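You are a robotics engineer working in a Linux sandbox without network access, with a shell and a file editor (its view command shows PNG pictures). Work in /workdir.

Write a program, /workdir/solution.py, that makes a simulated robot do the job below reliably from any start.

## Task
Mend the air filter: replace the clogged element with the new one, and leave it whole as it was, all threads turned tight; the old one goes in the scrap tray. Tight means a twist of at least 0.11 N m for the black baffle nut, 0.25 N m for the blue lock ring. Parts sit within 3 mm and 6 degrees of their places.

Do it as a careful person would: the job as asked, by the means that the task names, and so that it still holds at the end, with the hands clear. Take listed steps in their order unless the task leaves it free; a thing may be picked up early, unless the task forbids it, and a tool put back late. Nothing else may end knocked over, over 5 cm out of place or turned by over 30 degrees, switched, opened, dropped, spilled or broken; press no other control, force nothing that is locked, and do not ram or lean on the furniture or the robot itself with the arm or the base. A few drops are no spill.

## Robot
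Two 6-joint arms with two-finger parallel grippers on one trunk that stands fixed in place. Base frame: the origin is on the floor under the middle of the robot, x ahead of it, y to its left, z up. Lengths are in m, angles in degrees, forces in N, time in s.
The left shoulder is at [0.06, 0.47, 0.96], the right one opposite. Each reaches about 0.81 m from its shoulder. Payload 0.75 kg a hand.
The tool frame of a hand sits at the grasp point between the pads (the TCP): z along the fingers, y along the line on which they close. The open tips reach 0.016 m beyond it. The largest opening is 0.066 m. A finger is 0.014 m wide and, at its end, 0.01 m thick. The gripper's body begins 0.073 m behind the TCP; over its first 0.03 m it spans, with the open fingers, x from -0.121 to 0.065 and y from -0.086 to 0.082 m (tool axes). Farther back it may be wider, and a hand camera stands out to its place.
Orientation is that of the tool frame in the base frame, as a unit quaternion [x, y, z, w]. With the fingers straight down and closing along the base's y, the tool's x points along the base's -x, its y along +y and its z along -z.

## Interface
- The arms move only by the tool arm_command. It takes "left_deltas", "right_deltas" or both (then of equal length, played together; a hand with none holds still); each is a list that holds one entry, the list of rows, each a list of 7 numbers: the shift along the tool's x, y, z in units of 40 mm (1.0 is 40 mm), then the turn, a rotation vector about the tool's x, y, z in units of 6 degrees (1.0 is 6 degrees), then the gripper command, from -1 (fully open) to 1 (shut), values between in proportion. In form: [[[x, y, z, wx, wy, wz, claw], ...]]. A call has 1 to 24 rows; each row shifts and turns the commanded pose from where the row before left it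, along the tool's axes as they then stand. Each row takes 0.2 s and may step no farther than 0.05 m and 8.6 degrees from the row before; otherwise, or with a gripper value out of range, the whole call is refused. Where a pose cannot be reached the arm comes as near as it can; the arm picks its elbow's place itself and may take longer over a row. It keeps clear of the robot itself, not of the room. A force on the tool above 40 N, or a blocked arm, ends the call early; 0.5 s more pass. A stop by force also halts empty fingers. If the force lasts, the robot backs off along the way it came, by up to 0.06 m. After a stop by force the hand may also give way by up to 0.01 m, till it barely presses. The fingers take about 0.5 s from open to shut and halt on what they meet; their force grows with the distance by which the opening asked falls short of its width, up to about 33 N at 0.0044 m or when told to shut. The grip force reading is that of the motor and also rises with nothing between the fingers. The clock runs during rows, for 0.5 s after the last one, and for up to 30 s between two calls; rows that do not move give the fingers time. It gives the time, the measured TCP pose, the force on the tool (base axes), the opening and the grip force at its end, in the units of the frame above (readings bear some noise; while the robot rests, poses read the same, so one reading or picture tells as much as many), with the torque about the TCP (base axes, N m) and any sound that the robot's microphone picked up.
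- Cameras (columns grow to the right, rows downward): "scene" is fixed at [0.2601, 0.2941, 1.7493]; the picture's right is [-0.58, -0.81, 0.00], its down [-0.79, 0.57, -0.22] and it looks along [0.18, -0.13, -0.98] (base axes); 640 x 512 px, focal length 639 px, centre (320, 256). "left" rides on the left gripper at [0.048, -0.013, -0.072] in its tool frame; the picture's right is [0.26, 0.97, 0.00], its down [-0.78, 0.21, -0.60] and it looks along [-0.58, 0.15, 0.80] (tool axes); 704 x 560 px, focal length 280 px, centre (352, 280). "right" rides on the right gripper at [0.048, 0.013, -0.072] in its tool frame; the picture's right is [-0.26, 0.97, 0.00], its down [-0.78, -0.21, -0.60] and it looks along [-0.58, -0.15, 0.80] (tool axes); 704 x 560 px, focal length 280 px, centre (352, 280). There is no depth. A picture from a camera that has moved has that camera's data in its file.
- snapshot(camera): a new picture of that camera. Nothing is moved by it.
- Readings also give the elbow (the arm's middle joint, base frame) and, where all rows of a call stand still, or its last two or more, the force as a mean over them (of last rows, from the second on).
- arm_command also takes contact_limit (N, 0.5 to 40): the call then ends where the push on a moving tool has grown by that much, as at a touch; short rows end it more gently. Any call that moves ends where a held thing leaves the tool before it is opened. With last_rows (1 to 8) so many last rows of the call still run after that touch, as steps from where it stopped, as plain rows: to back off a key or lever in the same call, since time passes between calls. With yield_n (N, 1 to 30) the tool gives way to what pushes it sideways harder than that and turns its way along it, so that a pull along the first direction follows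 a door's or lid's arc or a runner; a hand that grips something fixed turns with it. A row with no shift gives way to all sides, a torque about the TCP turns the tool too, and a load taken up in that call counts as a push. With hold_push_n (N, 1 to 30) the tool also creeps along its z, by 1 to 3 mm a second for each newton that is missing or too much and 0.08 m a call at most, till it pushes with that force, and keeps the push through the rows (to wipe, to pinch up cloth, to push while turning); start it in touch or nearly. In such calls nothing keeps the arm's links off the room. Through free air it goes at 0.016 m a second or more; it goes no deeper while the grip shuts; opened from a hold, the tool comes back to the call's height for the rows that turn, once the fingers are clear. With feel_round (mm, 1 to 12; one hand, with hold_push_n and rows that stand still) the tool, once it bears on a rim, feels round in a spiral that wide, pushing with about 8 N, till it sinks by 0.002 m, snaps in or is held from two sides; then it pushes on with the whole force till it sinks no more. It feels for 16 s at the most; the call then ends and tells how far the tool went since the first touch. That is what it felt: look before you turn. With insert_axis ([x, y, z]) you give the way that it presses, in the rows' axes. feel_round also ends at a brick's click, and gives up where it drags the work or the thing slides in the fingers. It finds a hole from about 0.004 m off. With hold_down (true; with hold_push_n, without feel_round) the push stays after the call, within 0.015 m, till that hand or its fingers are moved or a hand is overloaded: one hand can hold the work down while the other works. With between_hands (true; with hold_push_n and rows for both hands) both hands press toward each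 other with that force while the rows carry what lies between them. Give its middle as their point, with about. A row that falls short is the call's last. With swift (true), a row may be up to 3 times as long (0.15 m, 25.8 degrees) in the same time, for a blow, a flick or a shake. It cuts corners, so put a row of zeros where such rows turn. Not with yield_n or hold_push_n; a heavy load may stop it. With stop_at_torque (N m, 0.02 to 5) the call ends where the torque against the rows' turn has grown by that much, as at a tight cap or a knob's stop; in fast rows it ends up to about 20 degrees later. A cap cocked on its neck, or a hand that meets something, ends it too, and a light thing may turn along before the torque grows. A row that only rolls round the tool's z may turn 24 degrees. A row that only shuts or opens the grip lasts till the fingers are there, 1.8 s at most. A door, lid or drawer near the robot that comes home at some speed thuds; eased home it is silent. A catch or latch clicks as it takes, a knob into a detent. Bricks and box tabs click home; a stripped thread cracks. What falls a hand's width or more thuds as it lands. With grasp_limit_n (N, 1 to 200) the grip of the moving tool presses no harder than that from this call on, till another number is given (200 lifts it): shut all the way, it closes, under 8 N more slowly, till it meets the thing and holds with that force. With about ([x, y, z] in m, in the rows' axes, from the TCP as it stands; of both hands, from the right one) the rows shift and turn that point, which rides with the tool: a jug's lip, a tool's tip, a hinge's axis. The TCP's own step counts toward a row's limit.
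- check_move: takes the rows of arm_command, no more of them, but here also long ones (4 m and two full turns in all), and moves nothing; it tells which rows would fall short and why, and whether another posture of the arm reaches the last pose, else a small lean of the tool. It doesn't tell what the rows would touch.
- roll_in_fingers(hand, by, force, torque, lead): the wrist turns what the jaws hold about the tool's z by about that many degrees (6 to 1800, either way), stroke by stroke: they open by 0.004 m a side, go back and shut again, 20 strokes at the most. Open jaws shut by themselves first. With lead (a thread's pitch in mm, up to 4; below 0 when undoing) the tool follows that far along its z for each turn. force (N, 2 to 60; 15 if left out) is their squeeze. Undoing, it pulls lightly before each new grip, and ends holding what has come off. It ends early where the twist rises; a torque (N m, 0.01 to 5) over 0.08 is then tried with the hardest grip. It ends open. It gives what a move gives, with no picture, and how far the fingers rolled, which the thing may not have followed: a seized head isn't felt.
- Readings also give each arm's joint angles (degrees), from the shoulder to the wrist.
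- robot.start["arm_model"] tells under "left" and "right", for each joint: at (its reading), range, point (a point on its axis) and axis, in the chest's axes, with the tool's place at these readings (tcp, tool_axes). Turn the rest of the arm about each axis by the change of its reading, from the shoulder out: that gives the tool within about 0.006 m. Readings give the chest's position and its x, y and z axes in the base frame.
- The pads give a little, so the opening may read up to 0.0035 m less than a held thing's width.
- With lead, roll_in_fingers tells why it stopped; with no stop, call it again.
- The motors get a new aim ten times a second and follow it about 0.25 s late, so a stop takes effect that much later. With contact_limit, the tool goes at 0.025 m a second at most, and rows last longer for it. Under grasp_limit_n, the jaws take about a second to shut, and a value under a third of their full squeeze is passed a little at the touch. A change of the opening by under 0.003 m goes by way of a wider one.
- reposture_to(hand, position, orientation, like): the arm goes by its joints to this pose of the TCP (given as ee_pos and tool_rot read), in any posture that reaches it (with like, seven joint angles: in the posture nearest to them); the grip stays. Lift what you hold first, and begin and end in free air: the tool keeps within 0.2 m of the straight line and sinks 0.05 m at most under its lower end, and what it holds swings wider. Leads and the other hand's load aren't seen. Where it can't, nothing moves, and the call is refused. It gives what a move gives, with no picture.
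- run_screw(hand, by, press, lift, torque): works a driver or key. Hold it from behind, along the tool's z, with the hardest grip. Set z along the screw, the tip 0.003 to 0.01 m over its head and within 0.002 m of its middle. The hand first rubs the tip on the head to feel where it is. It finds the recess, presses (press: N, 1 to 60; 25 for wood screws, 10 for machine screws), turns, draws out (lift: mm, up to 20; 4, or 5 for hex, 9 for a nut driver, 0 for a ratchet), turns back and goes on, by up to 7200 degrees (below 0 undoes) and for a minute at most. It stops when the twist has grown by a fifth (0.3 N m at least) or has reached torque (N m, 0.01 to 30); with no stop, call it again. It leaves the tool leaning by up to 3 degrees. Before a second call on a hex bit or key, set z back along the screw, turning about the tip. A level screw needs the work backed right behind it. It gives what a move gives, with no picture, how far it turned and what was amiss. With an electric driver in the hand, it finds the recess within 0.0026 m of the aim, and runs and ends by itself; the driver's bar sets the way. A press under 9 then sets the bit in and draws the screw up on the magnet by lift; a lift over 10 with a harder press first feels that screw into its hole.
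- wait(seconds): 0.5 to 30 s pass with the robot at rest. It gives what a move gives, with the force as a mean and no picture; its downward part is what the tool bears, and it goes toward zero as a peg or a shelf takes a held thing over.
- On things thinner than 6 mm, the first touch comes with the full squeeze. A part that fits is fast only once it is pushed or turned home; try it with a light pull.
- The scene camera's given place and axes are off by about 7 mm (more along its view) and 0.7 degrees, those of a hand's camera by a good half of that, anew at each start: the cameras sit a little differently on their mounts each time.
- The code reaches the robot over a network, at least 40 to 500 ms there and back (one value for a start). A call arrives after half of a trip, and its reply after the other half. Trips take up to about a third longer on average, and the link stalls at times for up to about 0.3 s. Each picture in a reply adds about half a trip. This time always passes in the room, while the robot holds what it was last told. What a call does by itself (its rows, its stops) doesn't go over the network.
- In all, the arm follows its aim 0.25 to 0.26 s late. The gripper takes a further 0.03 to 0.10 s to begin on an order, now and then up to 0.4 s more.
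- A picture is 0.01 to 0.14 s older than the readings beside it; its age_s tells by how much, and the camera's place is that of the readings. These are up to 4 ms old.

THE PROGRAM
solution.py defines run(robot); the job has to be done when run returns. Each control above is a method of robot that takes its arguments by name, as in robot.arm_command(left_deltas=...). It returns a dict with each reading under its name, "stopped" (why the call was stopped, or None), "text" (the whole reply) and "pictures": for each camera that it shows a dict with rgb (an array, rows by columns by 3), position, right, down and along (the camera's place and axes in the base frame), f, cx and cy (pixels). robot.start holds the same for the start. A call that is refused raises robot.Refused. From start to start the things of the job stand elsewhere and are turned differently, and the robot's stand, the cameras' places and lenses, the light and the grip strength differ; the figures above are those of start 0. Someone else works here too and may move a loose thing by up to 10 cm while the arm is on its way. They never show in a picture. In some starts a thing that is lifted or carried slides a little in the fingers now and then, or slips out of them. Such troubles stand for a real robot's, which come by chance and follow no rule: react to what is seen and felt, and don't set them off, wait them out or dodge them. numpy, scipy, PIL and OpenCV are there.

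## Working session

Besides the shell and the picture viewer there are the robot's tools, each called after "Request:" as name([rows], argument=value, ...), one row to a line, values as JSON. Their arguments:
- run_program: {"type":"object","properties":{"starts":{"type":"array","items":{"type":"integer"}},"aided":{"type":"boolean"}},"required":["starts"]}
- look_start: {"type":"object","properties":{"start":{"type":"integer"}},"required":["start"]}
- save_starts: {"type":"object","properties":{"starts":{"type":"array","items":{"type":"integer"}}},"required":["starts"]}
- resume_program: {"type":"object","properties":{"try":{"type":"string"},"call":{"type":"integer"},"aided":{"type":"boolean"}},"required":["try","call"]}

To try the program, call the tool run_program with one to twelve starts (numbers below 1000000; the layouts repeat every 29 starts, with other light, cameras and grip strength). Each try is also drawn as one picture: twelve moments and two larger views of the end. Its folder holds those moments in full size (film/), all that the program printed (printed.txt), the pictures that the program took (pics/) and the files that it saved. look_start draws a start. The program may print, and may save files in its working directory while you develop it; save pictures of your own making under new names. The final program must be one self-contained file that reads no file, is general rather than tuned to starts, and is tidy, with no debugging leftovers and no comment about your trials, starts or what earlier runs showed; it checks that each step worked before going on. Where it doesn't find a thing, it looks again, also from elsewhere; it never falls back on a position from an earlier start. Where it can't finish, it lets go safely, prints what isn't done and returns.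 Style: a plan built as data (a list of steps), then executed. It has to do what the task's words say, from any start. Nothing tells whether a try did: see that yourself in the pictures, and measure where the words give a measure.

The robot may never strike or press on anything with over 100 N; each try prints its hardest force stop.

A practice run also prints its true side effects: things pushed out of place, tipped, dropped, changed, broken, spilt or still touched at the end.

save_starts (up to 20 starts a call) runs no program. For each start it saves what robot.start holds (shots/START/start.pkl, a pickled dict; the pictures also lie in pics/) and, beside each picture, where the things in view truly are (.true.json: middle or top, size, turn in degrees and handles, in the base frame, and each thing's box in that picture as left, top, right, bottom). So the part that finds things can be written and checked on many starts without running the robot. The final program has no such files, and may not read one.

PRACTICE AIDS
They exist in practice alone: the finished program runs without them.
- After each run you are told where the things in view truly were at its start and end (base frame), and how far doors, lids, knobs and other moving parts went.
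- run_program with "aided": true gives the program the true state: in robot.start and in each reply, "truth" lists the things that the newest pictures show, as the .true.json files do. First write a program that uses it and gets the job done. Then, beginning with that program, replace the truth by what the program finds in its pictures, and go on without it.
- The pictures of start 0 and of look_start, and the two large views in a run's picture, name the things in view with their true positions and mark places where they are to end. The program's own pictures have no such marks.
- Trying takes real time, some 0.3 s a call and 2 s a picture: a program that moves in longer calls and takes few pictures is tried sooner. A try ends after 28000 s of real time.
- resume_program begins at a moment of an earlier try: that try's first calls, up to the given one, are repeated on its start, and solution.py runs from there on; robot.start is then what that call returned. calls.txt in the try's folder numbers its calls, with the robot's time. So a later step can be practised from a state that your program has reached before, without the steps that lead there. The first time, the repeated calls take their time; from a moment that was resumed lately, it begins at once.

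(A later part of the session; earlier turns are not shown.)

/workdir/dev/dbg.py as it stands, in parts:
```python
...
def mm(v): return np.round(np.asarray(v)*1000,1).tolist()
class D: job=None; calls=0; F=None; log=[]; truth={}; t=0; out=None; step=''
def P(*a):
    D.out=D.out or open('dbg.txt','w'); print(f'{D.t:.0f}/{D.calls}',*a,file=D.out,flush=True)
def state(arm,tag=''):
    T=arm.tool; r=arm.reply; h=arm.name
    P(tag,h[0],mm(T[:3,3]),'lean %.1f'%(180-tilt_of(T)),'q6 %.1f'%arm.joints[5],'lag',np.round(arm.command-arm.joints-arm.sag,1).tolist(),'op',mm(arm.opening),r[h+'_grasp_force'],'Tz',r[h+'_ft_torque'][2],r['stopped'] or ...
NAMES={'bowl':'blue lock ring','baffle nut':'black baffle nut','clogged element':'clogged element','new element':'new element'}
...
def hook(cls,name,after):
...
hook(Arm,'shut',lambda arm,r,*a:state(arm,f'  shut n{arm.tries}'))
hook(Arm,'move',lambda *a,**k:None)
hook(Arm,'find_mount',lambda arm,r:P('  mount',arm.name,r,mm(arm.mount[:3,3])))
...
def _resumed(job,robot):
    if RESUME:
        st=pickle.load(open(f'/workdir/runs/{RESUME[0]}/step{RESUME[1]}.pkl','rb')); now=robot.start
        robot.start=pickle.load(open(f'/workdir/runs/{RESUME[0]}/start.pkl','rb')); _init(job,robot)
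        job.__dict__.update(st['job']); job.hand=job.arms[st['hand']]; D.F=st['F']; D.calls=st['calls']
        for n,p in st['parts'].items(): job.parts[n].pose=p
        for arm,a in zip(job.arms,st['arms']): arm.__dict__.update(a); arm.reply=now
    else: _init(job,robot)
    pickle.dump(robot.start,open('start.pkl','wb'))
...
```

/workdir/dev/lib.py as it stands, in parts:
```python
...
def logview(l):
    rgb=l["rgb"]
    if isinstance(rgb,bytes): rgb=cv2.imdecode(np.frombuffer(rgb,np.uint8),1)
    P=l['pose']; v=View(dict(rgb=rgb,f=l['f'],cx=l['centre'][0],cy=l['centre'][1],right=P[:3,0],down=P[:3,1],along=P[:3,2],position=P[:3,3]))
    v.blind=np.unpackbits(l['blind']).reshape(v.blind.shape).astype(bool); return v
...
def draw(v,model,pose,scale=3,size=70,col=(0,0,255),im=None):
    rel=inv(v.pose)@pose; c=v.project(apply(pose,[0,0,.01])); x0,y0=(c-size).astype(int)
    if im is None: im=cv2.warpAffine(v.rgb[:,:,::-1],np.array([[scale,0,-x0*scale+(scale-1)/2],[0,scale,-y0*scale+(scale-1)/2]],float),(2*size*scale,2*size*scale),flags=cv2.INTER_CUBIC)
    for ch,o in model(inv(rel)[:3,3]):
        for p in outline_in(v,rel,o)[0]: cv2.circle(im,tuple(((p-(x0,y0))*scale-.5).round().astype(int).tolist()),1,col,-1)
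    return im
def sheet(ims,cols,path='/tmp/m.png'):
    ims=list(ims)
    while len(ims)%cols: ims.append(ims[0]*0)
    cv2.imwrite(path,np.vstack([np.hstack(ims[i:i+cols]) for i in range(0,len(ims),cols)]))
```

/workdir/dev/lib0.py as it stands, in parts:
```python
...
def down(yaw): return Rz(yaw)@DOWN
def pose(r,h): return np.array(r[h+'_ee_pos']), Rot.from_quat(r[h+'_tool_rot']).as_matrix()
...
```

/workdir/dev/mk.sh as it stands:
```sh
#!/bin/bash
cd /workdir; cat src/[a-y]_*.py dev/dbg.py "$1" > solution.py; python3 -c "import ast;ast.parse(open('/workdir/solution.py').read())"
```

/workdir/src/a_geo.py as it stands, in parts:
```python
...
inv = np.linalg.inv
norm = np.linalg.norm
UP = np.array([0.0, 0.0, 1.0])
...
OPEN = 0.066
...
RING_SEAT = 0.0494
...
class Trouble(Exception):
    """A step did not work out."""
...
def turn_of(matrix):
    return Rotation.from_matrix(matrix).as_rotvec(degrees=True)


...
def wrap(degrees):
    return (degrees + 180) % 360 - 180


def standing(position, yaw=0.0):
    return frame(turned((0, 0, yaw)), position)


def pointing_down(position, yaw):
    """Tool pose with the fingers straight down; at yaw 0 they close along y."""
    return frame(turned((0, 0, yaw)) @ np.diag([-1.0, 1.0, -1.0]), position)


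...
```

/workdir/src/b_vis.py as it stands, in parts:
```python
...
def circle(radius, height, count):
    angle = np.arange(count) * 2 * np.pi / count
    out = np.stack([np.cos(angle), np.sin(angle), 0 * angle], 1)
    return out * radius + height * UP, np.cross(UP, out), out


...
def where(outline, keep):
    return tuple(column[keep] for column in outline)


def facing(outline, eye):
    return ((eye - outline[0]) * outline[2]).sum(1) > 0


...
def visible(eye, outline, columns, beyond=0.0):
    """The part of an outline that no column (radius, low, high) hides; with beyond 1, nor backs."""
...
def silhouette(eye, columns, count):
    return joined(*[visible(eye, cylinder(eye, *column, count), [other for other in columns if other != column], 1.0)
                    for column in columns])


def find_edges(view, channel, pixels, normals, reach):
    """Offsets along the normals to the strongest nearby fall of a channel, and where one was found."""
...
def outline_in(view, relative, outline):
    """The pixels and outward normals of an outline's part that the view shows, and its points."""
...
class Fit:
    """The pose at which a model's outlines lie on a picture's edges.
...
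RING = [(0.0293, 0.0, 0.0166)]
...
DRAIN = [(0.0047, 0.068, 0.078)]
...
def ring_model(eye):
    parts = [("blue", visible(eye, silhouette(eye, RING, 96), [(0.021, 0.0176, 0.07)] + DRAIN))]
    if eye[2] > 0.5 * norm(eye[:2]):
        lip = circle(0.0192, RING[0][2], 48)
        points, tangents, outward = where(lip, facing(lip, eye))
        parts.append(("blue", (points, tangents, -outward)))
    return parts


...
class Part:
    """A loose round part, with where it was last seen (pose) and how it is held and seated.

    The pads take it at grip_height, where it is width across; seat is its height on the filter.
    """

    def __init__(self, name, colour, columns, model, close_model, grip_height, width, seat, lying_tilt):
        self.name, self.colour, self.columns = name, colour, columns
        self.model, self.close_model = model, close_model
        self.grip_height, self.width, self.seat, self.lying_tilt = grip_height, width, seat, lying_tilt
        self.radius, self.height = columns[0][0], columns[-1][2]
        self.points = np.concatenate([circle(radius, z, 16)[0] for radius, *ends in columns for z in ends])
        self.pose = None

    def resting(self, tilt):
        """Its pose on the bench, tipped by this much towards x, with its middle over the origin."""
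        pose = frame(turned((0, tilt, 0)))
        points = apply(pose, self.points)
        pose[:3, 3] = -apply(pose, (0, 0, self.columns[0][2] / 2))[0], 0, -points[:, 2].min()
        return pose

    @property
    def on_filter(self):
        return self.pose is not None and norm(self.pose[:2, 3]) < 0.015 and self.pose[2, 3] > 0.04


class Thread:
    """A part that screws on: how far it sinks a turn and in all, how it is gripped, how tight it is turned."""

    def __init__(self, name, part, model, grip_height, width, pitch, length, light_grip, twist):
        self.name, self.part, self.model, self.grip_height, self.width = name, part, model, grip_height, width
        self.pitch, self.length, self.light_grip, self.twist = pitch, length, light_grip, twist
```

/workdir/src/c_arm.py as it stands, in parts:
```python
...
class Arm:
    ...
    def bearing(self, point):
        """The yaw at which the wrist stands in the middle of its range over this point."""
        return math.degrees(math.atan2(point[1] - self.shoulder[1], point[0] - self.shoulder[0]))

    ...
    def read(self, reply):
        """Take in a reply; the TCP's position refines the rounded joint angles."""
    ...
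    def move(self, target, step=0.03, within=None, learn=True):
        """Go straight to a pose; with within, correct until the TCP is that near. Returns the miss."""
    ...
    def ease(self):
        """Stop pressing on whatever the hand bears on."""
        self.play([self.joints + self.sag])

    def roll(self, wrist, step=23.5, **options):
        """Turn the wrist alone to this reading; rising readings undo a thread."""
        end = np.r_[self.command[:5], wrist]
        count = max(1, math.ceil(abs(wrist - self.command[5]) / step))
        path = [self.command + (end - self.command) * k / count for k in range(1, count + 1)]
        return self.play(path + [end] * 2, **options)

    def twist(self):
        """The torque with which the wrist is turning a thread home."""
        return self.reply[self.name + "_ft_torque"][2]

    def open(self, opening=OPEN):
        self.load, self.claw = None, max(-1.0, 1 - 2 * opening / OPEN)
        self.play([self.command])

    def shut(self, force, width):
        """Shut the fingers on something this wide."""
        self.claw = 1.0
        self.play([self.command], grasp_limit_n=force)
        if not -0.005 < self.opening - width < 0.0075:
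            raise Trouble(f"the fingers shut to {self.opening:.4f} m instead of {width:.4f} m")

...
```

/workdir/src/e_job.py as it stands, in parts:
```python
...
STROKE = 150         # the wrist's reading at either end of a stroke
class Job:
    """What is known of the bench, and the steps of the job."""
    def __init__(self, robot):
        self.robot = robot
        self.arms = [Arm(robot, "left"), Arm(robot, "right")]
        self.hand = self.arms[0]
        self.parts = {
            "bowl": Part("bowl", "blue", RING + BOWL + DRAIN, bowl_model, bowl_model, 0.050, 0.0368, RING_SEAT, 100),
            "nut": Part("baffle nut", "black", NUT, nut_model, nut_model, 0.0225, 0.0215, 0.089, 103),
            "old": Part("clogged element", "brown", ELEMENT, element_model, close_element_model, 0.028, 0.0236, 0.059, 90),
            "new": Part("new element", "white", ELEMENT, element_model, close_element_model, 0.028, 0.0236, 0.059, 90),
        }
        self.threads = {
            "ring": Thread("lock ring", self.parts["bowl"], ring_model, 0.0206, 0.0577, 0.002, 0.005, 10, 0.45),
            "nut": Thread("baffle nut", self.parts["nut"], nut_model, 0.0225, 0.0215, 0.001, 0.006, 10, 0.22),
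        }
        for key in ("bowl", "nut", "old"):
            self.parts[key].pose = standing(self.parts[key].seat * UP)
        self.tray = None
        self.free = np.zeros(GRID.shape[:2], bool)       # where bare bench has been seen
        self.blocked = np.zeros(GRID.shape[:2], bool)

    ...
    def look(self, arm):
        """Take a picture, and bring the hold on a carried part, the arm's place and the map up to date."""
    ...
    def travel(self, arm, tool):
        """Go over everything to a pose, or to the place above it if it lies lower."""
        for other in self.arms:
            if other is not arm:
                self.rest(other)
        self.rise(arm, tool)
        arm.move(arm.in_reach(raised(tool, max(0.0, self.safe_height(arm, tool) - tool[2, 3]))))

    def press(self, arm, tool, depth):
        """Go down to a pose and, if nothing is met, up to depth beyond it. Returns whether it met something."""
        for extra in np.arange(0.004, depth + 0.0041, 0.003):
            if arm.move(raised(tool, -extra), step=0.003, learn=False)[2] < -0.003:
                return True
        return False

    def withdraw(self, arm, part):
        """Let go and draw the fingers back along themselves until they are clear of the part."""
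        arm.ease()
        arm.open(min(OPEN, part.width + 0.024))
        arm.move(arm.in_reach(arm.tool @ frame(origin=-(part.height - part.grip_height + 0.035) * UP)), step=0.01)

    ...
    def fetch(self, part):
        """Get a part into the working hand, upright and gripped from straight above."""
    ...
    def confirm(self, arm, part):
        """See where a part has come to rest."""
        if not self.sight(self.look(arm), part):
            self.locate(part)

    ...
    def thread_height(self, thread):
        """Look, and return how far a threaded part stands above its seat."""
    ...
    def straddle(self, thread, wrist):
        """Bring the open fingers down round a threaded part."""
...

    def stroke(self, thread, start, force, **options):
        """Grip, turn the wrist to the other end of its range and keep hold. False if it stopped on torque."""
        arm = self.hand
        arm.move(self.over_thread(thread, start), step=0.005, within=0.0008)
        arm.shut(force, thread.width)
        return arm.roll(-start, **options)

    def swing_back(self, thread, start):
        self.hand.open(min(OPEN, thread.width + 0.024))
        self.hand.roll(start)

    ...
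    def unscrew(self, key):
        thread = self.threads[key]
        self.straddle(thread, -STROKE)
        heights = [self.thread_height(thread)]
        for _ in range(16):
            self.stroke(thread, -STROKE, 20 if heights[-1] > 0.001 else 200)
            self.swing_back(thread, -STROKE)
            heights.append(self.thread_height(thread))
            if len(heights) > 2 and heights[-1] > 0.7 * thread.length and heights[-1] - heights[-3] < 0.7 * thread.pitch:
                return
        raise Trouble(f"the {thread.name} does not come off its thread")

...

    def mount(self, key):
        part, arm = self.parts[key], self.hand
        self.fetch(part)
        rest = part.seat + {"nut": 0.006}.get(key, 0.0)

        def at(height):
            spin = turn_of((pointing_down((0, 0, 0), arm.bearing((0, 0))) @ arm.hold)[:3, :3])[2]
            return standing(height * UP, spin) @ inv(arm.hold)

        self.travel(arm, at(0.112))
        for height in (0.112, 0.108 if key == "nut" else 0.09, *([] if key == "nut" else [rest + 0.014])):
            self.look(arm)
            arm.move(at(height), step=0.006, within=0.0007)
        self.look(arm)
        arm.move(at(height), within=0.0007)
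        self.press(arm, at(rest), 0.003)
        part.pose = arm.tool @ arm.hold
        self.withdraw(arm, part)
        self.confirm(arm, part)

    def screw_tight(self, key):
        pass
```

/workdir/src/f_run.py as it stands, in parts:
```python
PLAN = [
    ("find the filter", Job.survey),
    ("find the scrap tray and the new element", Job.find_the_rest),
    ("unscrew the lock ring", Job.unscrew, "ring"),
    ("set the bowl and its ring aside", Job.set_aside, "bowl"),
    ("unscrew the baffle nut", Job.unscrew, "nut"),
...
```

```bash
cd /workdir; sed -n '/STEP 9/,$p' runs/015_start15/dbg.txt | cut -c1-250
```

```text
551/281 STEP 9 exp real 71
563/288   #10 height 6.2  TRUE [0.0, 0.0] foot 95 tilt 0 yaw 42.0
572/291   shut n1 l [-0.3, -0.7, 116.4] lean 0.1 q6 152.9 lag [0.0, -0.1, 0.1, -0.1, 0.0, -0.0] op 22.5 7.4 Tz -0.01 
576/292   rolled l [-0.3, -0.5, 115.8] lean 0.1 q6 -150.1 lag [0.0, -0.1, -0.0, -0.1, 0.1, 0.1] op 22.5 7.6 Tz 0.01 
581/295   #11 height 5.1  TRUE [0.0, 0.0] foot 94 tilt 0 yaw 99.0
586/297   shut n0 l [0.0, -1.5, 115.6] lean 0.4 q6 152.9 lag [0.0, 0.0, -0.0, -0.1, 0.4, 0.1] op 21.6 7.9 Tz 0.06 
591/298   rolled l [1.1, -0.3, 115.0] lean 0.4 q6 -150.1 lag [-0.1, 0.1, -0.2, -0.0, 0.6, 0.0] op 21.6 7.4 Tz 0.0 
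596/301   #12 height 4.2  TRUE [0.0, 0.0] foot 93 tilt 0 yaw 159.0
610/308   shut n5 l [-0.4, -0.0, 114.0] lean 0.1 q6 152.8 lag [0.0, 0.1, -0.2, -0.0, 0.1, 0.1] op 22.3 8.5 Tz -0.01 
614/309   rolled l [-0.2, -0.2, 113.9] lean 0.0 q6 -149.9 lag [0.0, -0.0, -0.1, -0.0, -0.0, -0.1] op 22.2 8.4 Tz 0.05 
619/312   #13 height 3.3  TRUE [0.0, 0.0] foot 92 tilt 0 yaw -141.0
624/314   shut n0 l [-0.6, 0.7, 113.1] lean 0.1 q6 153.1 lag [0.0, 0.1, -0.3, 0.0, 0.1, -0.1] op 22.1 7.8 Tz 0.0 
629/315   rolled l [-0.8, 0.1, 112.9] lean 0.1 q6 -149.8 lag [0.1, 0.0, -0.2, 0.1, 0.1, -0.1] op 22.0 7.5 Tz 0.02 
634/318   #14 height 2.4  TRUE [0.0, 0.0] foot 92 tilt 0 yaw -84.0
640/321   shut n1 l [-0.2, -0.9, 113.8] lean 0.2 q6 153.0 lag [0.1, 0.0, 0.0, -0.0, 0.0, -0.1] op 21.7 7.7 Tz -0.02 
645/322   rolled l [0.2, -0.0, 113.3] lean 0.1 q6 -149.7 lag [0.0, 0.0, -0.1, 0.1, 0.0, -0.2] op 21.7 8.1 Tz 0.02 
650/325   #15 height 1.5  TRUE [0.0, 0.0] foot 91 tilt 0 yaw -21.0
657/328   shut n1 l [-0.0, -1.3, 114.7] lean 0.2 q6 153.0 lag [0.1, 0.1, 0.3, -0.0, -0.2, -0.1] op 22.1 7.8 Tz 0.0 
660/329   rolled l [0.4, -0.5, 113.9] lean 0.2 q6 -149.9 lag [-0.0, 0.1, 0.1, -0.0, -0.1, -0.1] op 22.3 7.9 Tz 0.04 
665/332   #16 height 0.7  TRUE [0.0, 0.0] foot 90 tilt 0 yaw 41.0
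670/334   shut n0 l [-0.3, -0.5, 112.4] lean 0.2 q6 152.8 lag [0.0, 0.1, 0.0, -0.1, -0.0, 0.1] op 22.5 8.1 Tz 0.01 
675/335   rolled l [-0.1, -0.2, 111.9] lean 0.1 q6 -149.8 lag [0.0, 0.1, -0.1, -0.0, 0.1, -0.1] op 22.5 8.2 Tz 0.03 
680/338   #17 height -0.3  TRUE [0.0, 0.0] foot 89 tilt 0 yaw 99.0
685/340   shut n0 l [-0.7, 0.3, 109.1] lean 0.2 q6 152.7 lag [0.0, -0.0, -0.2, -0.0, 0.0, 0.1] op 21.4 7.7 Tz 0.03 
687/341   rolled l [1.1, 0.7, 109.4] lean 0.1 q6 78.9 lag [0.1, 0.9, -0.4, -0.5, 0.4, 0.0] op 22.4 10.2 Tz -0.06 stopped in row 4 (left hand): the torque grew by the amount asked; the commanded pose is now the measured one
687/341 time: 687.1
left_ee_pos: [0.4183, 0.085, 0.8489]
left_tool_rot: [-0.278, 0.96, 0.014, -0.013]
left_contact_force: [3.8, -2.7, 1.5]
left_ft_torque: [0.19, 0.11, -0.06]
left_opening: 0.0224
left_grasp_force: 10.2
left_joint angles: [46.8, 42.8, 0.0, 64.9, 0.6, 74.5, 78.9]
left_elbow: [0.2254, 0.2862, 1.1408]
right_ee_pos: [0.3612, -0.4169, 1.0208]
right_tool_rot: [-0.087, 0.996, -0.003, 0.011]
right_contact_force: [0.3, 0.6, 0.3]
right_ft_torque: [0.0, -0.02, -0.02]
right_opening: 0.0662
right_grasp_force: 0.0
right_joint angles: [10.3, -10.3, 0.0, 109.0, -0.5, 80.1, 0.4]
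right_elbow: [0.0662, -
687/341 STEP 10 end real 207
687/341 END real 207
```

```bash
cd /workdir; tail -3 runs/015_start15/calls.txt; cat > dev/x3.py <<'E'

RESUME=('015_start15',10)
def exp_nut(job,key):
    thread=job.threads[key]; arm=job.hand
    arm.ease(); state(arm,'eased')
    arm.shut(200, thread.width)
    for k in range(45):
        arm.roll(arm.command[5]-(3 if k<30 else 6))
        r=arm.reply
        job.robot.snapshot(camera='left')
        t=D.truth.get('black baffle nut',{})
        P('cmd %.1f q6 %.1f lag %.2f'%(arm.command[5],arm.joints[5],arm.command[5]-arm.joints[5]),'T',r['left_ft_torque'],'op',mm(arm.opening),r['left_grasp_force'],'yaw',t.get('yaw'))
    P(t)
Job.exp_nut=exp_nut
PLAN[9:]=[('exp',exp_nut,'nut')]*2
E
dev/mk.sh dev/x3.py
```

```text
339 682.3 s arm_command
340 684.9 s arm_command
341 687.1 s arm_command
```

Request:
resume_program(try="015_start15", call=341, aided=true)

```text
start 15: the program crashed; ended at 751 s after 69 calls; force stops 1, the hardest at 44 N; side effects: filter baffle is still touched; picture: runs/016_start15/film.png
truly, at the start (base frame, m): yellow swirl ring middle [0.415, 0.08, 0.796], turned -90.0 degrees; new element middle [0.453, 0.252, 0.755], turned 78.0 degrees; clear filter bowl middle [0.415, 0.08, 0.831], turned -90.0 degrees; black baffle nut middle [0.415, 0.08, 0.836], turned -90.0 degrees; blue lock ring middle [0.415, 0.08, 0.797], turned -90.0 degrees; clogged element middle [0.415, 0.08, 0.814], turned -90.0 degrees; filter scrap top [0.345, 0.321, 0.744], turned -118.0 degrees; leaflet middle [0.647, 0.088, 0.873], turned -82.0 degrees; scrap tray middle [0.345, 0.321, 0.754], turned -118.0 degrees
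truly, at the end (base frame, m): yellow swirl ring middle [0.415, 0.08, 0.796], turned -90.0 degrees; new element middle [0.415, 0.08, 0.814], turned -152.0 degrees; clear filter bowl middle [0.331, 0.186, 0.779], turned -135.0 degrees; black baffle nut middle [0.415, 0.08, 0.836], turned 18.0 degrees; blue lock ring middle [0.331, 0.187, 0.748], turned -76.0 degrees; clogged element middle [0.349, 0.322, 0.759], turned -90.0 degrees; filter scrap top [0.345, 0.321, 0.744], turned -118.0 degrees; leaflet middle [0.647, 0.088, 0.873], turned -82.0 degrees; green abrasive flap middle [0.381, -0.494, 0.766], turned 0.0 degrees; blue abrasive flap middle [0.445, -0.494, 0.766], turned 0.0 degrees; blue abrasive flap middle [0.381, -0.54, 0.766], turned 0.0 degrees; scrap tray middle [0.345, 0.321, 0.754], turned -118.0 degrees; red abrasive flap middle [0.445, -0.54, 0.766], turned 0.0 degrees; red abrasive flap middle [0.509, -0.494, 0.766], turned 0.0 degrees; red abrasive flap middle [0.381, -0.586, 0.766], turned 0.0 degrees; cream flap holder middle [0.445, -0.54, 0.747], turned -90.0 degrees
Traceback (most recent call last):
  File "solution.py", line 1326, in run
    try: _run(Spy(robot))
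         ~~~~^^^^^^^^^^^^
  File "solution.py", line 1241, in run
    step(job, *arguments)
    ~~~~^^^^^^^^^^^^^^^^^
  File "solution.py", line 1305, in g
    return getattr(job,f.__name__)(*a)
           ~~~~~~~~~~~~~~~~~~~~~~~^^^^
  File "solution.py", line 1336, in exp_nut
    arm.roll(arm.command[5]-(3 if k<30 else 6))
    ~~~~~~~~^^^^^^^^^^^^^^^^^^^^^^^^^^^^^^^^^^^
  File "solution.py", line 614, in roll
    return self.play(path + [end] * 2, **options)
           ~~~~~~~~~^^^^^^^^^^^^^^^^^^^^^^^^^^^^^
  File "solution.py", line 560, in play
    raise Trouble(f"the {self.name} arm was stopped ({reply['stopped']})")
<run_path>.Trouble: the left arm was stopped (stopped in row 2 (left hand): the force on the tool passed its limit at 44 N (the readings are from after the stop); the commanded pose is now the measured one)
```

```bash
cd /workdir; cat runs/016_start15/dbg.txt | cut -c1-350
```

```text
686/341 STEP 10 exp real 0
687/342 eased l [0.2, 1.4, 113.4] lean 0.7 q6 -66.3 lag [0.1, -0.1, 1.0, 0.1, -1.7, 145.2] op 22.5 9.7 Tz 0.02 
689/343   shut n0 l [0.4, 1.6, 113.7] lean 0.8 q6 -66.1 lag [0.0, -0.1, 1.1, 0.1, -1.8, 145.0] op 21.5 25.7 Tz -0.04 
690/345 cmd 75.9 q6 -68.4 lag 144.27 T [-0.23, -0.45, 0.13] op 21.5 25.0 yaw 33.0
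692/347 cmd 72.9 q6 -70.9 lag 143.77 T [-0.06, -0.05, 0.24] op 21.5 25.3 yaw 30.0
694/349 cmd 69.9 q6 -73.8 lag 143.67 T [-0.13, -0.04, 0.34] op 21.5 25.4 yaw 28.0
696/351 cmd 66.9 q6 -77.1 lag 143.97 T [-0.23, -0.42, 0.22] op 21.6 25.5 yaw 26.0
698/353 cmd 63.9 q6 -79.8 lag 143.67 T [-0.06, -0.03, 0.29] op 21.6 26.0 yaw 26.0
699/355 cmd 60.9 q6 -83.1 lag 143.97 T [-0.17, -0.35, 0.28] op 21.7 26.5 yaw 26.0
701/357 cmd 57.9 q6 -86.2 lag 144.07 T [0.05, -0.17, 0.24] op 21.8 26.5 yaw 25.0
703/359 cmd 54.9 q6 -89.2 lag 144.07 T [0.2, -0.04, 0.21] op 22.1 26.4 yaw 25.0
705/361 cmd 51.9 q6 -92.1 lag 143.97 T [0.16, 0.03, 0.17] op 22.1 26.7 yaw 25.0
707/363 cmd 48.9 q6 -95.7 lag 144.57 T [0.1, 0.0, 0.11] op 21.6 25.3 yaw 25.0
708/365 cmd 45.9 q6 -98.5 lag 144.37 T [0.27, 0.11, 0.14] op 21.3 24.4 yaw 25.0
710/367 cmd 42.9 q6 -101.2 lag 144.07 T [0.1, -0.05, 0.14] op 21.2 23.8 yaw 25.0
712/369 cmd 39.9 q6 -104.2 lag 144.07 T [0.12, 0.0, 0.23] op 21.0 23.9 yaw 25.0
714/371 cmd 36.9 q6 -107.1 lag 143.97 T [0.21, 0.06, 0.28] op 20.9 24.3 yaw 25.0
716/373 cmd 33.9 q6 -109.7 lag 143.57 T [-0.37, -0.37, 0.39] op 21.0 23.9 yaw 25.0
718/375 cmd 30.9 q6 -112.8 lag 143.67 T [0.28, 0.06, 0.34] op 21.0 25.1 yaw 23.0
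719/377 cmd 27.9 q6 -115.5 lag 143.37 T [-0.28, -0.29, 0.35] op 21.3 24.8 yaw 23.0
721/379 cmd 24.9 q6 -118.5 lag 143.37 T [-0.05, -0.24, 0.42] op 21.5 25.2 yaw 22.0
723/381 cmd 21.9 q6 -121.2 lag 143.07 T [0.09, 0.03, 0.44] op 21.5 25.7 yaw 22.0
725/383 cmd 18.9 q6 -124.4 lag 143.27 T [0.16, -0.05, 0.42] op 21.6 25.8 yaw 21.0
727/385 cmd 15.9 q6 -127.8 lag 143.67 T [0.17, -0.14, 0.28] op 21.4 25.0 yaw 21.0
729/387 cmd 12.9 q6 -130.8 lag 143.67 T [-0.27, -0.56, 0.3] op 21.1 24.6 yaw 21.0
730/389 cmd 9.9 q6 -133.7 lag 143.57 T [0.02, -0.21, 0.39] op 20.8 23.5 yaw 21.0
732/391 cmd 6.9 q6 -136.6 lag 143.47 T [0.28, -0.11, 0.4] op 20.7 23.1 yaw 21.0
734/393 cmd 3.9 q6 -139.4 lag 143.27 T [0.24, -0.07, 0.36] op 20.9 23.2 yaw 20.0
736/395 cmd 0.9 q6 -142.0 lag 142.87 T [0.14, -0.13, 0.52] op 20.9 22.6 yaw 20.0
738/397 cmd -2.1 q6 -145.5 lag 143.37 T [-0.1, -0.26, 0.36] op 21.0 22.7 yaw 20.0
740/399 cmd -5.1 q6 -148.6 lag 143.47 T [0.19, -0.09, 0.34] op 20.1 21.8 yaw 19.0
742/401 cmd -8.1 q6 -151.7 lag 143.57 T [-0.5, -0.58, 0.28] op 19.7 26.1 yaw 19.0
744/403 cmd -11.1 q6 -155.0 lag 143.87 T [-0.03, 0.06, 0.26] op 18.9 24.2 yaw 19.0
746/405 cmd -17.1 q6 -160.3 lag 143.17 T [-0.05, -0.08, 0.42] op 18.2 22.3 yaw 19.0
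747/407 cmd -23.1 q6 -166.1 lag 142.97 T [-0.04, -0.42, 0.45] op 17.4 20.4 yaw 19.0
750/409 cmd -29.1 q6 -173.3 lag 144.17 T [-0.34, -0.31, 0.17] op 15.0 27.4 yaw 18.0
751/410    text: left hand out of reach, approached as far as the arm can: row 1 (row 1: joint 6 at its end (1 is at the shoulder); short by 0.001 m and 5.0 degrees)
751/410    text: stops so far: 1, the hardest at 44 N
751/410 END real 213
```

```bash
cd /workdir; grep -v "text:" runs/014_start15/dbg.txt | sed -n '/STEP 2/,/STEP 3/p' | cut -c1-150; cat > /tmp/t.py <<'E'
exec(open('/workdir/dev/lib.py').read())
L=pickle.load(open('/workdir/runs/014_start15/log.pkl','rb'))
ims=[]
for i,z in ((8,0),(9,.0016),(10,.0033),(13,.005)):
    v=logview(L[i]); ims.append(draw(v,ring_model,standing((0,0,RING_SEAT+z)),scale=2,size=150))
sheet(ims,2)
E
python3 /tmp/t.py
```

```text
44/18 STEP 2 unscrew the lock ring real 61
52/21   #6 jump [0.1, 2.0, 0.7] 0.97 228
58/25   #8 height -1.8  TRUE [0.0, 0.0] foot 49 tilt 0 yaw -90.0
63/27   shut n0 l [0.4, -0.3, 66.8] lean 0.2 q6 -150.4 lag [0.0, -0.2, 0.1, 0.1, -0.0, 0.0] op 57.4 26.7 Tz 0.01 
72/31   #9 height 1.2  TRUE [0.0, 0.0] foot 50 tilt 0 yaw -150.0
77/34   shut n1 l [-0.3, 0.5, 72.4] lean 0.1 q6 -150.1 lag [-0.0, 0.2, -0.3, -0.0, 0.2, 0.0] op 56.5 15.9 Tz -0.06 
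86/38   #10 height 1.8  TRUE [0.0, 0.0] foot 52 tilt 0 yaw 150.0
90/40   shut n0 l [-0.0, 0.2, 71.4] lean 0.1 q6 -150.3 lag [-0.0, -0.0, -0.0, -0.1, 0.0, 0.1] op 57.5 15.8 Tz 0.04 
99/44   #11 height 3.8  TRUE [0.0, 0.0] foot 54 tilt 0 yaw 90.0
103/46   shut n0 l [-0.2, -0.2, 72.7] lean 0.3 q6 -150.1 lag [0.0, 0.1, -0.2, 0.0, 0.4, 0.1] op 57.7 16.3 Tz -0.02 
112/50   #12 height 3.7  TRUE [0.0, 0.0] foot 54 tilt 0 yaw 30.0
116/52   shut n0 l [0.4, -0.4, 75.3] lean 0.0 q6 -150.2 lag [-0.0, 0.0, 0.3, -0.0, -0.2, 0.1] op 56.5 16.1 Tz 0.05 
125/56   #13 height 3.5  TRUE [0.0, 0.0] foot 54 tilt 0 yaw -30.0
125/56 STEP 3 set the bowl and its ring aside real 164
```

View /tmp/m.png

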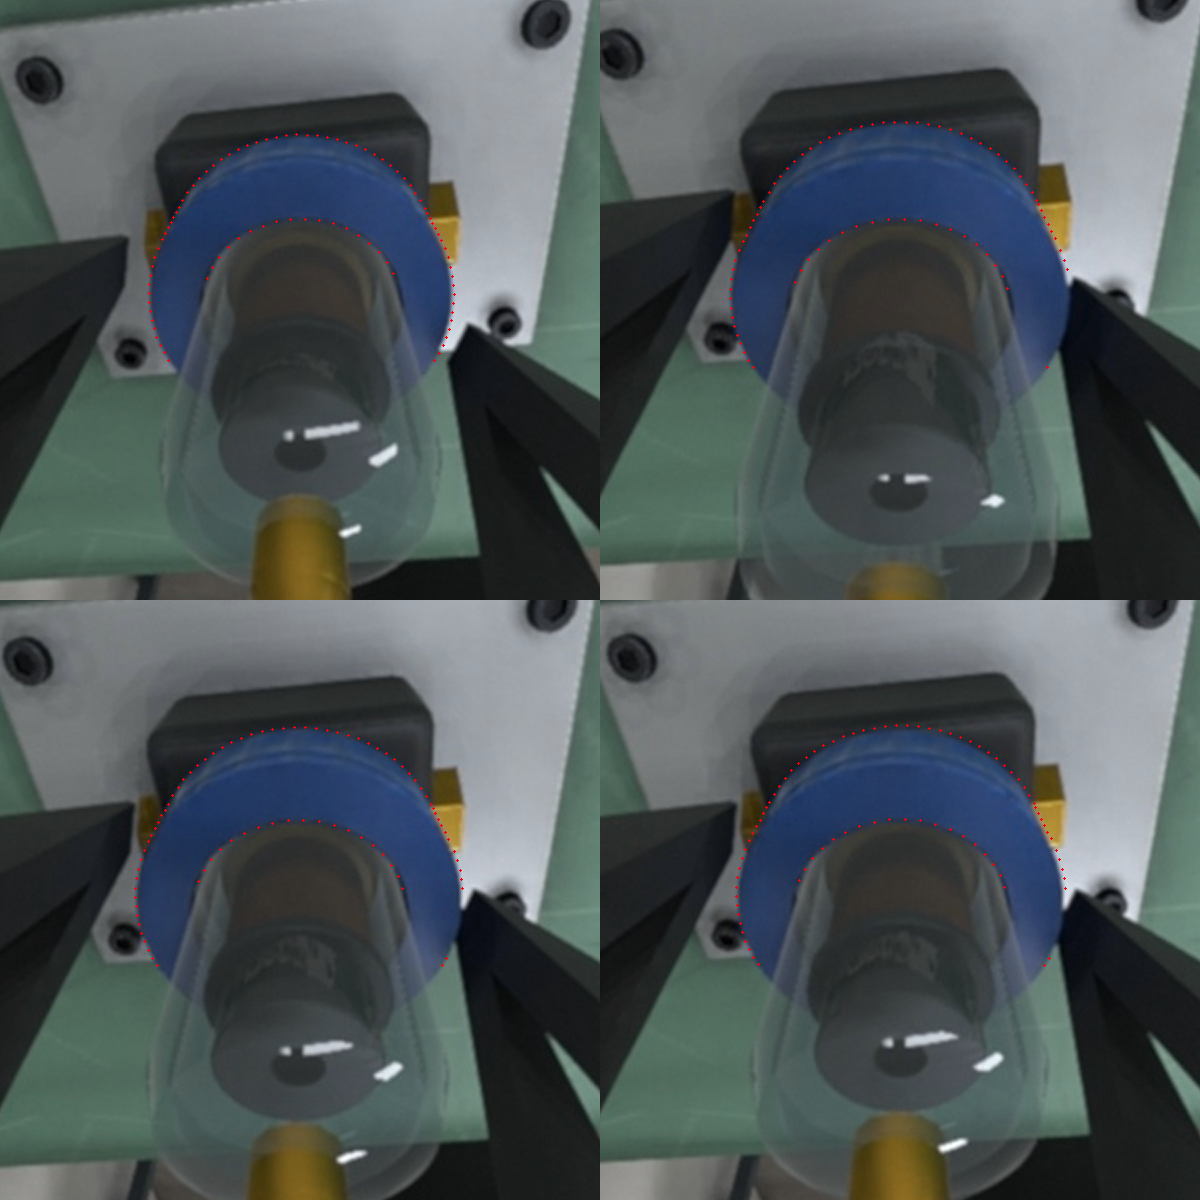

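```bash
cd /workdir; cat > /tmp/t.py <<'E'
exec(open('/workdir/dev/lib.py').read())
L=pickle.load(open('/workdir/runs/014_start15/log.pkl','rb'))
Z={6:0,7:0,8:0,9:.00167,10:.00333,11:.005,12:.005,13:.005,14:.005,15:.005,16:.005}
for i,z in Z.items():
    v=logview(L[i]); pose=standing((0,0,RING_SEAT+z)); rel=inv(v.pose)@pose; eye=inv(rel)[:3,3]
    out=[]
    for k,(ch,o) in enumerate(ring_model(eye)):
        px,n,p=outline_in(v,rel,o); off,good=find_edges(v,ch,px,n,4)
        d=norm(p-eye,axis=1)/v.f*1000
        ang=wrap(np.degrees(np.arctan2(p[:,1],p[:,0]))-math.degrees(math.atan2(eye[1],eye[0])))
        for nm,sel in (('bot',p[:,2]<.001),('side',(p[:,2]>.001)&(p[:,2]<.016)),('topL',(p[:,2]>.016)&(ang>0)),('topR',(p[:,2]>.016)&(ang<0))):
            s=sel&good
            if s.sum(): out.append(f'{"lip" if k else ""}{nm} {s.sum()} {np.median(off[s]*d[s]):.2f}')
    print(i,mm(eye),out)
v=logview(L[20]); im=[draw(v,lambda e:[],standing((-.0845,.1075,0)),scale=4,size=80)]
v=logview(L[16]); im+=[draw(v,lambda e:[],standing((0,0,.054)),scale=4,size=80)]
sheet(im,2)
E
python3 /tmp/t.py
```

```text
6 [54.3, -6.4, 195.6] ['bot 31 0.89', 'side 12 1.19', 'topL 14 0.01', 'topR 14 -1.13', 'liptopL 9 -0.69', 'liptopR 10 -0.02']
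7 [52.9, -5.5, 129.5] ['bot 30 0.48', 'side 12 0.63', 'topL 15 -0.20', 'topR 15 -0.79', 'liptopL 9 -0.34', 'liptopR 9 -0.02']
8 [53.3, -5.4, 112.6] ['bot 30 0.44', 'side 12 0.36', 'topL 15 -0.33', 'topR 15 -0.78', 'liptopL 9 -0.25', 'liptopR 9 0.08']
9 [54.9, -6.0, 97.8] ['bot 31 0.29', 'side 12 0.00', 'topL 15 -0.32', 'topR 4 -0.80', 'liptopL 9 -0.20', 'liptopR 10 0.16']
10 [54.7, -6.0, 102.3] ['bot 31 0.35', 'side 12 -0.15', 'topL 15 -0.41', 'topR 7 -0.74', 'liptopL 9 -0.15', 'liptopR 10 0.09']
11 [53.7, -5.7, 98.6] ['bot 30 0.21', 'side 12 -0.23', 'topL 15 -0.39', 'topR 6 -0.66', 'liptopL 9 -0.01', 'liptopR 10 0.02']
12 [53.9, -5.3, 100.9] ['bot 30 0.32', 'side 12 -0.28', 'topL 15 -0.48', 'topR 6 -0.64', 'liptopL 9 -0.05', 'liptopR 9 0.02']
13 [54.6, -6.2, 101.9] ['bot 31 -0.13', 'side 12 -0.57', 'topL 15 -0.42', 'topR 7 -0.90', 'liptopL 9 0.32', 'liptopR 10 0.29']
14 [-46.9, 26.5, 193.8] ['bot 31 0.94', 'side 12 0.38', 'topL 14 -0.62', 'topR 14 -0.96', 'liptopL 9 -0.41', 'liptopR 10 -0.20']
15 [-47.0, 27.3, 180.8] ['bot 31 0.69', 'side 12 0.34', 'topL 14 -0.87', 'topR 14 -1.02', 'liptopL 10 -0.15', 'liptopR 9 -0.18']
16 [-46.9, 27.7, 128.3] ['bot 31 0.54', 'side 12 0.04', 'topL 14 -0.66', 'topR 14 -0.73', 'liptopL 10 -0.13', 'liptopR 9 -0.10']
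```

View /tmp/m.png

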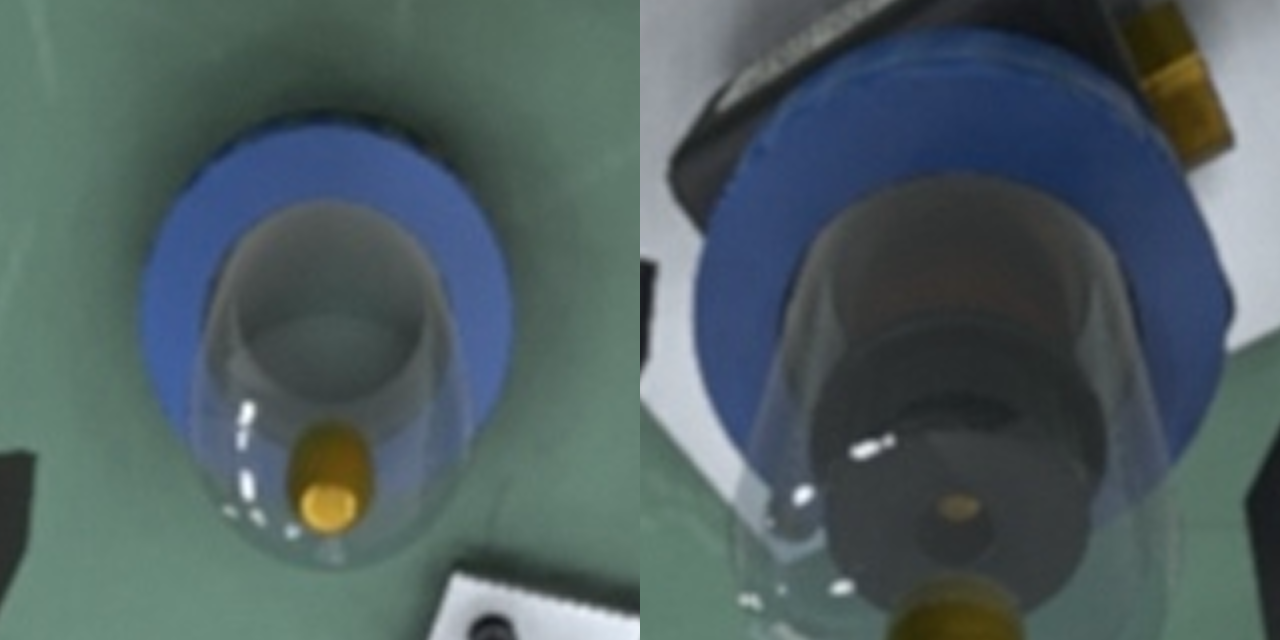

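```bash
cd /workdir; cat > /tmp/t.py <<'E'
exec(open('/workdir/dev/lib.py').read())
L=pickle.load(open('/workdir/runs/014_start15/log.pkl','rb'))
Z={6:0,7:0,8:0,9:.00167,10:.00333,11:.005,12:.005,13:.005,14:.005,15:.005,16:.005}
V={i:logview(L[i]) for i in Z}
def mk(r,h,lipr,low=0):
    def model(eye):
        parts = [("blue", visible(eye, silhouette(eye, [(r,low,h)], 96), [(0.021, 0.0176, 0.07)] + DRAIN))]
        lip = circle(lipr, .0166, 48)
        points, tangents, outward = where(lip, facing(lip, eye))
        parts.append(("blue", (points, tangents, -outward)))
        return parts
    return model
for r,h,l,low in ((.0293,.0166,.0192,0),(.0293,.015,.0192,0),(.0292,.015,.0192,-.001),(.029,.015,.0192,-.001),(.029,.0155,.0192,-.0015),(.029,.015,.0192,0),(.0288,.0166,.0192,-.002)):
  for sp in (4e-4,2e-3):
    e=[];s=[]
    for i,z in Z.items():
        f=max([Fit(V[i],mk(r,h,l,low),standing((0,0,RING_SEAT+z+d)),[sp,sp,.003,.004,.004,1e-4]) for d in (-.002,0,.002)],key=lambda f:f.count)
        e.append(f.pose[2,3]-RING_SEAT-z); s.append(f.support)
    print(r,h,low,sp,mm(e),'%.2f %.2f'%(np.std(e)*1e3,np.mean(s)))
E
python3 /tmp/t.py
```

```text
0.0293 0.0166 0 0.0004 [-3.1, -1.8, -1.7, -0.3, -1.8, -1.1, -2.0, -0.5, -4.5, -4.1, -1.9] 1.26 0.66
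0.0293 0.0166 0 0.002 [-3.1, -1.8, -1.7, -0.3, -1.8, -1.1, -2.0, -0.5, -4.8, -4.2, -1.9] 1.34 0.67
0.0293 0.015 0 0.0004 [-1.6, 0.1, 0.2, 1.2, 1.1, 1.5, 1.0, 1.0, -3.5, -2.2, -0.1] 1.53 0.72
0.0293 0.015 0 0.002 [-1.4, 0.2, 0.3, 1.2, 1.1, 0.8, 1.1, 1.0, -3.8, -1.9, -0.0] 1.53 0.72
0.0292 0.015 -0.001 0.0004 [-1.0, 0.4, 0.3, 1.4, 0.2, -0.1, -0.2, -0.4, -3.0, -2.0, 0.2] 1.17 0.72
0.0292 0.015 -0.001 0.002 [-0.9, 0.4, 0.3, 1.4, 0.1, -0.1, -0.2, -0.5, -3.3, -2.0, 0.3] 1.23 0.72
0.029 0.015 -0.001 0.0004 [0.2, 1.0, 0.9, 0.5, 0.7, 0.6, 0.4, 0.2, -1.9, -1.0, 0.9] 0.86 0.72
0.029 0.015 -0.001 0.002 [0.4, 1.0, 0.9, 1.9, 0.7, 0.6, 0.5, 0.2, -1.6, 1.6, 1.0] 0.88 0.72
0.029 0.0155 -0.0015 0.0004 [-0.2, 0.5, 0.2, 0.1, 0.2, 0.3, 0.1, -0.1, -2.2, -1.7, 0.3] 0.83 0.71
0.029 0.0155 -0.0015 0.002 [-0.1, 0.5, 0.3, 0.2, 0.2, 0.3, 0.1, -0.1, -2.2, -1.4, 0.4] 0.80 0.72
0.029 0.015 0 0.0004 [0.2, 1.1, 0.9, 2.0, 0.7, 0.4, -0.1, 1.9, -1.9, -1.2, 1.0] 1.14 0.68
0.029 0.015 0 0.002 [0.4, 1.2, 1.1, 2.1, 0.9, 0.4, 0.6, 1.3, -1.9, 1.6, 1.1] 0.96 0.69
0.0288 0.0166 -0.002 0.0004 [-0.1, 0.1, -0.2, -0.1, -0.3, 0.1, 0.0, 0.0, -2.3, -2.3, -0.4] 0.88 0.69
0.0288 0.0166 -0.002 0.002 [-0.0, 0.1, -0.2, -0.1, -0.3, 0.1, 0.1, 0.0, -2.2, -2.3, -0.3] 0.86 0.69
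```

```bash
cd /workdir; python3 - <<'E'
s=open('src/b_vis.py').read()
s=s.replace("""visible(eye, silhouette(eye, RING, 96), [(0.021""","""visible(eye, silhouette(eye, [(0.0288, -0.0015, 0.0164)], 96), [(0.021""")
s=s.replace("""    def __init__(self, name, colour, columns, model, close_model, grip_height, width, seat, lying_tilt):
        self.name, self.colour, self.columns = name, colour, columns
        self.model, self.close_model = model, close_model
        self.grip_height, self.width, self.seat, self.lying_tilt = grip_height, width, seat, lying_tilt
""","""    def __init__(self, name, colour, columns, model, close_model, grip_height, width, seat, thread, lying_tilt):
        self.name, self.colour, self.columns = name, colour, columns
        self.model, self.close_model = model, close_model
        self.grip_height, self.width, self.lying_tilt = grip_height, width, lying_tilt
        self.seat, self.thread = seat, thread
""")
s=s.replace("""    The pads take it at grip_height, where it is width across; seat is its height on the filter.
""","""    The pads take it at grip_height, where it is width across. seat is its height on the filter, and
    thread how much higher it stands there until it is screwed down.
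""")
s=s[:s.index('class Thread:')]+'''class Thread:
    """How a part is screwed on: where it is gripped and how firmly, how far it sinks a turn, how tight it goes."""

    def __init__(self, name, part, model, grip_height, width, pitch, firm_grip, twist):
        self.name, self.part, self.model, self.grip_height, self.width = name, part, model, grip_height, width
        self.pitch, self.firm_grip, self.twist = pitch, firm_grip, twist
'''
open('src/b_vis.py','w').write(s)

s=open('src/e_job.py').read()
s=s.replace('''0.050, 0.0368, RING_SEAT, 100)''','''0.050, 0.0368, RING_SEAT, 0.005, 100)''')
s=s.replace('''0.0225, 0.0215, 0.089, 103)''','''0.0225, 0.0215, 0.089, 0.006, 103)''')
s=s.replace('''0.028, 0.0236, 0.059, 90)''','''0.028, 0.0236, 0.059, 0, 90)''')
s=s.replace('0.0577, 0.002, 0.005, 10, 0.45)','0.0577, 0.002, 200, 0.45)').replace('0.0215, 0.001, 0.006, 10, 0.22)','0.0215, 0.001, 200, 0.24)')
s=s.replace('0.7 * thread.length','0.7 * thread.part.thread')
s=s[:s.index('    def mount(self, key):')]+'''    def mount(self, key):
        part, arm = self.parts[key], self.hand
        self.fetch(part)
        rest = part.seat + part.thread

        def at(height):
            spin = turn_of((pointing_down((0, 0, 0), arm.bearing((0, 0))) @ arm.hold)[:3, :3])[2]
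            return standing(height * UP, spin) @ inv(arm.hold)

        self.travel(arm, at(0.112))
        for height in (0.112, 0.108 if key == "nut" else 0.09, *([] if key == "nut" else [rest + 0.014])):
            self.look(arm)
            arm.move(at(height), step=0.006, within=0.0007)
        self.look(arm)
        arm.move(at(height), within=0.0007)
        self.press(arm, at(rest), 0.003)
        part.pose = arm.tool @ arm.hold
        self.withdraw(arm, part)
        self.confirm(arm, part)

    def tighten(self, thread):
        """Turn a seated part on in small steps with a firm grip. Returns whether the twist was reached."""
        arm, most = self.hand, 0.0
        self.stroke(thread, STROKE, STROKE - 2, thread.firm_grip)
        for count in range(40):
            arm.roll(arm.command[5] - 2.5)
            most = max(most, arm.twist())
            if most >= thread.twist or (count > 10 and most < 0.1):
                break
        arm.ease()
        return most >= thread.twist

    def screw_tight(self, key):
        thread, arm = self.threads[key], self.hand
        self.straddle(thread, STROKE)
        heights = [self.thread_height(thread)]
        while len(heights) < 5 or heights[-5] - heights[-1] > thread.pitch:
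            free = self.stroke(thread, STROKE, -STROKE, 10, stop_at_torque=0.1)
            self.swing_back(thread, STROKE)
            heights.append(self.thread_height(thread))
            if heights[-1] < 0.0015 and (not free or heights[-2] - heights[-1] < 0.4 * thread.pitch):
                if self.tighten(thread):
                    return self.withdraw(arm, thread.part)
                self.swing_back(thread, STROKE)
        raise Trouble(f"the {thread.name} does not run home on its thread")
'''
s=s.replace('''    def stroke(self, thread, start, force, **options):
        """Grip, turn the wrist to the other end of its range and keep hold. False if it stopped on torque."""''','''    def stroke(self, thread, start, end, force, **options):
        """Grip, turn the wrist from start to end and keep hold. Returns False if it stopped on torque."""''')
s=s.replace("return arm.roll(-start, **options)","return arm.roll(end, **options)")
s=s.replace("self.stroke(thread, -STROKE, 20 if","self.stroke(thread, -STROKE, STROKE, 20 if")
open('src/e_job.py','w').write(s)
E
grep -n "def withdraw" -A6 src/e_job.py
```

```text
205:    def withdraw(self, arm, part):
206-        """Let go and draw the fingers back along themselves until they are clear of the part."""
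207-        arm.ease()
208-        arm.open(min(OPEN, part.width + 0.024))
209-        arm.move(arm.in_reach(arm.tool @ frame(origin=-(part.height - part.grip_height + 0.035) * UP)), step=0.01)
210-
211-    # -------- taking up and setting down
```

```bash
cd /workdir; python3 - <<'E'
s=open('src/e_job.py').read()
s=s.replace("return self.withdraw(arm, thread.part)","return arm.open(OPEN)")
open('src/e_job.py','w').write(s)
s=open('dev/dbg.py').read()
s=s.replace("hook(Arm,'move',","""D.tw=[]
hook(Arm,'twist',lambda arm,r:D.tw.append(r))
def _tight(job,r,t): P('  tighten',r,D.tw); D.tw=[]
hook(Job,'tighten',_tight)
hook(Job,'stroke',lambda job,r,*a,**k:None if r else state(job.hand,'  stroke stop'))
hook(Arm,'move',""")
s=s.replace("r['stopped'] or '')","(r['stopped'] or '')[:70])")
s=s.replace("arm.__dict__.update(a); arm.reply=now","arm.__dict__.update(a); arm.read(now)")
open('dev/dbg.py','w').write(s)
E
cat > dev/x2.py <<'E'

RESUME=('014_start15',8)
def exp(job,key):
    thread=job.threads[key]; arm=job.hand
    job.stroke(thread,STROKE,STROKE-2,200)
    for k in range(30):
        arm.roll(arm.command[5]-2.5)
        r=arm.reply
        job.robot.snapshot(camera='left')
        t=D.truth.get('blue lock ring',{})
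        P('q6 %.1f lag %.2f'%(arm.joints[5],arm.command[5]-arm.joints[5]),'T',r['left_ft_torque'],'op',mm(arm.opening),r['left_grasp_force'],'yaw',t.get('yaw'))
    P(t); arm.ease(); arm.open(OPEN); job.rest(arm)
Job.exp=exp
PLAN.append(('exp',exp,'ring'))
E
dev/mk.sh dev/x2.py
```

```text
(no output)
```

Request:
resume_program(try="014_start15", call=243, aided=true)

```text
start 15: the program ran to its end; ended at 926 s after 258 calls; force stops 0; side effects: none; picture: runs/017_start15/film.png
truly, at the start (base frame, m): yellow swirl ring middle [0.415, 0.08, 0.796], turned -90.0 degrees; new element middle [0.453, 0.252, 0.755], turned 78.0 degrees; clear filter bowl middle [0.415, 0.08, 0.831], turned -90.0 degrees; black baffle nut middle [0.415, 0.08, 0.836], turned -90.0 degrees; blue lock ring middle [0.415, 0.08, 0.797], turned -90.0 degrees; clogged element middle [0.415, 0.08, 0.814], turned -90.0 degrees; filter scrap top [0.345, 0.321, 0.744], turned -118.0 degrees; leaflet middle [0.647, 0.088, 0.873], turned -82.0 degrees; scrap tray middle [0.345, 0.321, 0.754], turned -118.0 degrees
truly, at the end (base frame, m): yellow swirl ring middle [0.415, 0.08, 0.796], turned -90.0 degrees; new element middle [0.415, 0.08, 0.814], turned -151.0 degrees; clear filter bowl middle [0.415, 0.08, 0.831], turned -169.0 degrees; black baffle nut middle [0.415, 0.08, 0.836], turned 9.0 degrees; blue lock ring middle [0.415, 0.08, 0.797], turned -9.0 degrees; clogged element middle [0.349, 0.322, 0.759], turned -90.0 degrees; filter scrap top [0.345, 0.321, 0.744], turned -118.0 degrees; green abrasive flap middle [0.381, -0.494, 0.766], turned 0.0 degrees; blue abrasive flap middle [0.445, -0.494, 0.766], turned 0.0 degrees; blue abrasive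 flap middle [0.381, -0.54, 0.766], turned 0.0 degrees; scrap tray middle [0.345, 0.321, 0.754], turned -118.0 degrees; red abrasive flap middle [0.445, -0.54, 0.766], turned 0.0 degrees; red abrasive flap middle [0.509, -0.494, 0.766], turned 0.0 degrees; red abrasive flap middle [0.381, -0.586, 0.766], turned 0.0 degrees; cream flap holder middle [0.445, -0.54, 0.747], turned -90.0 degrees; green abrasive flap middle [0.445, -0.586, 0.766], turned 0.0 degrees
```

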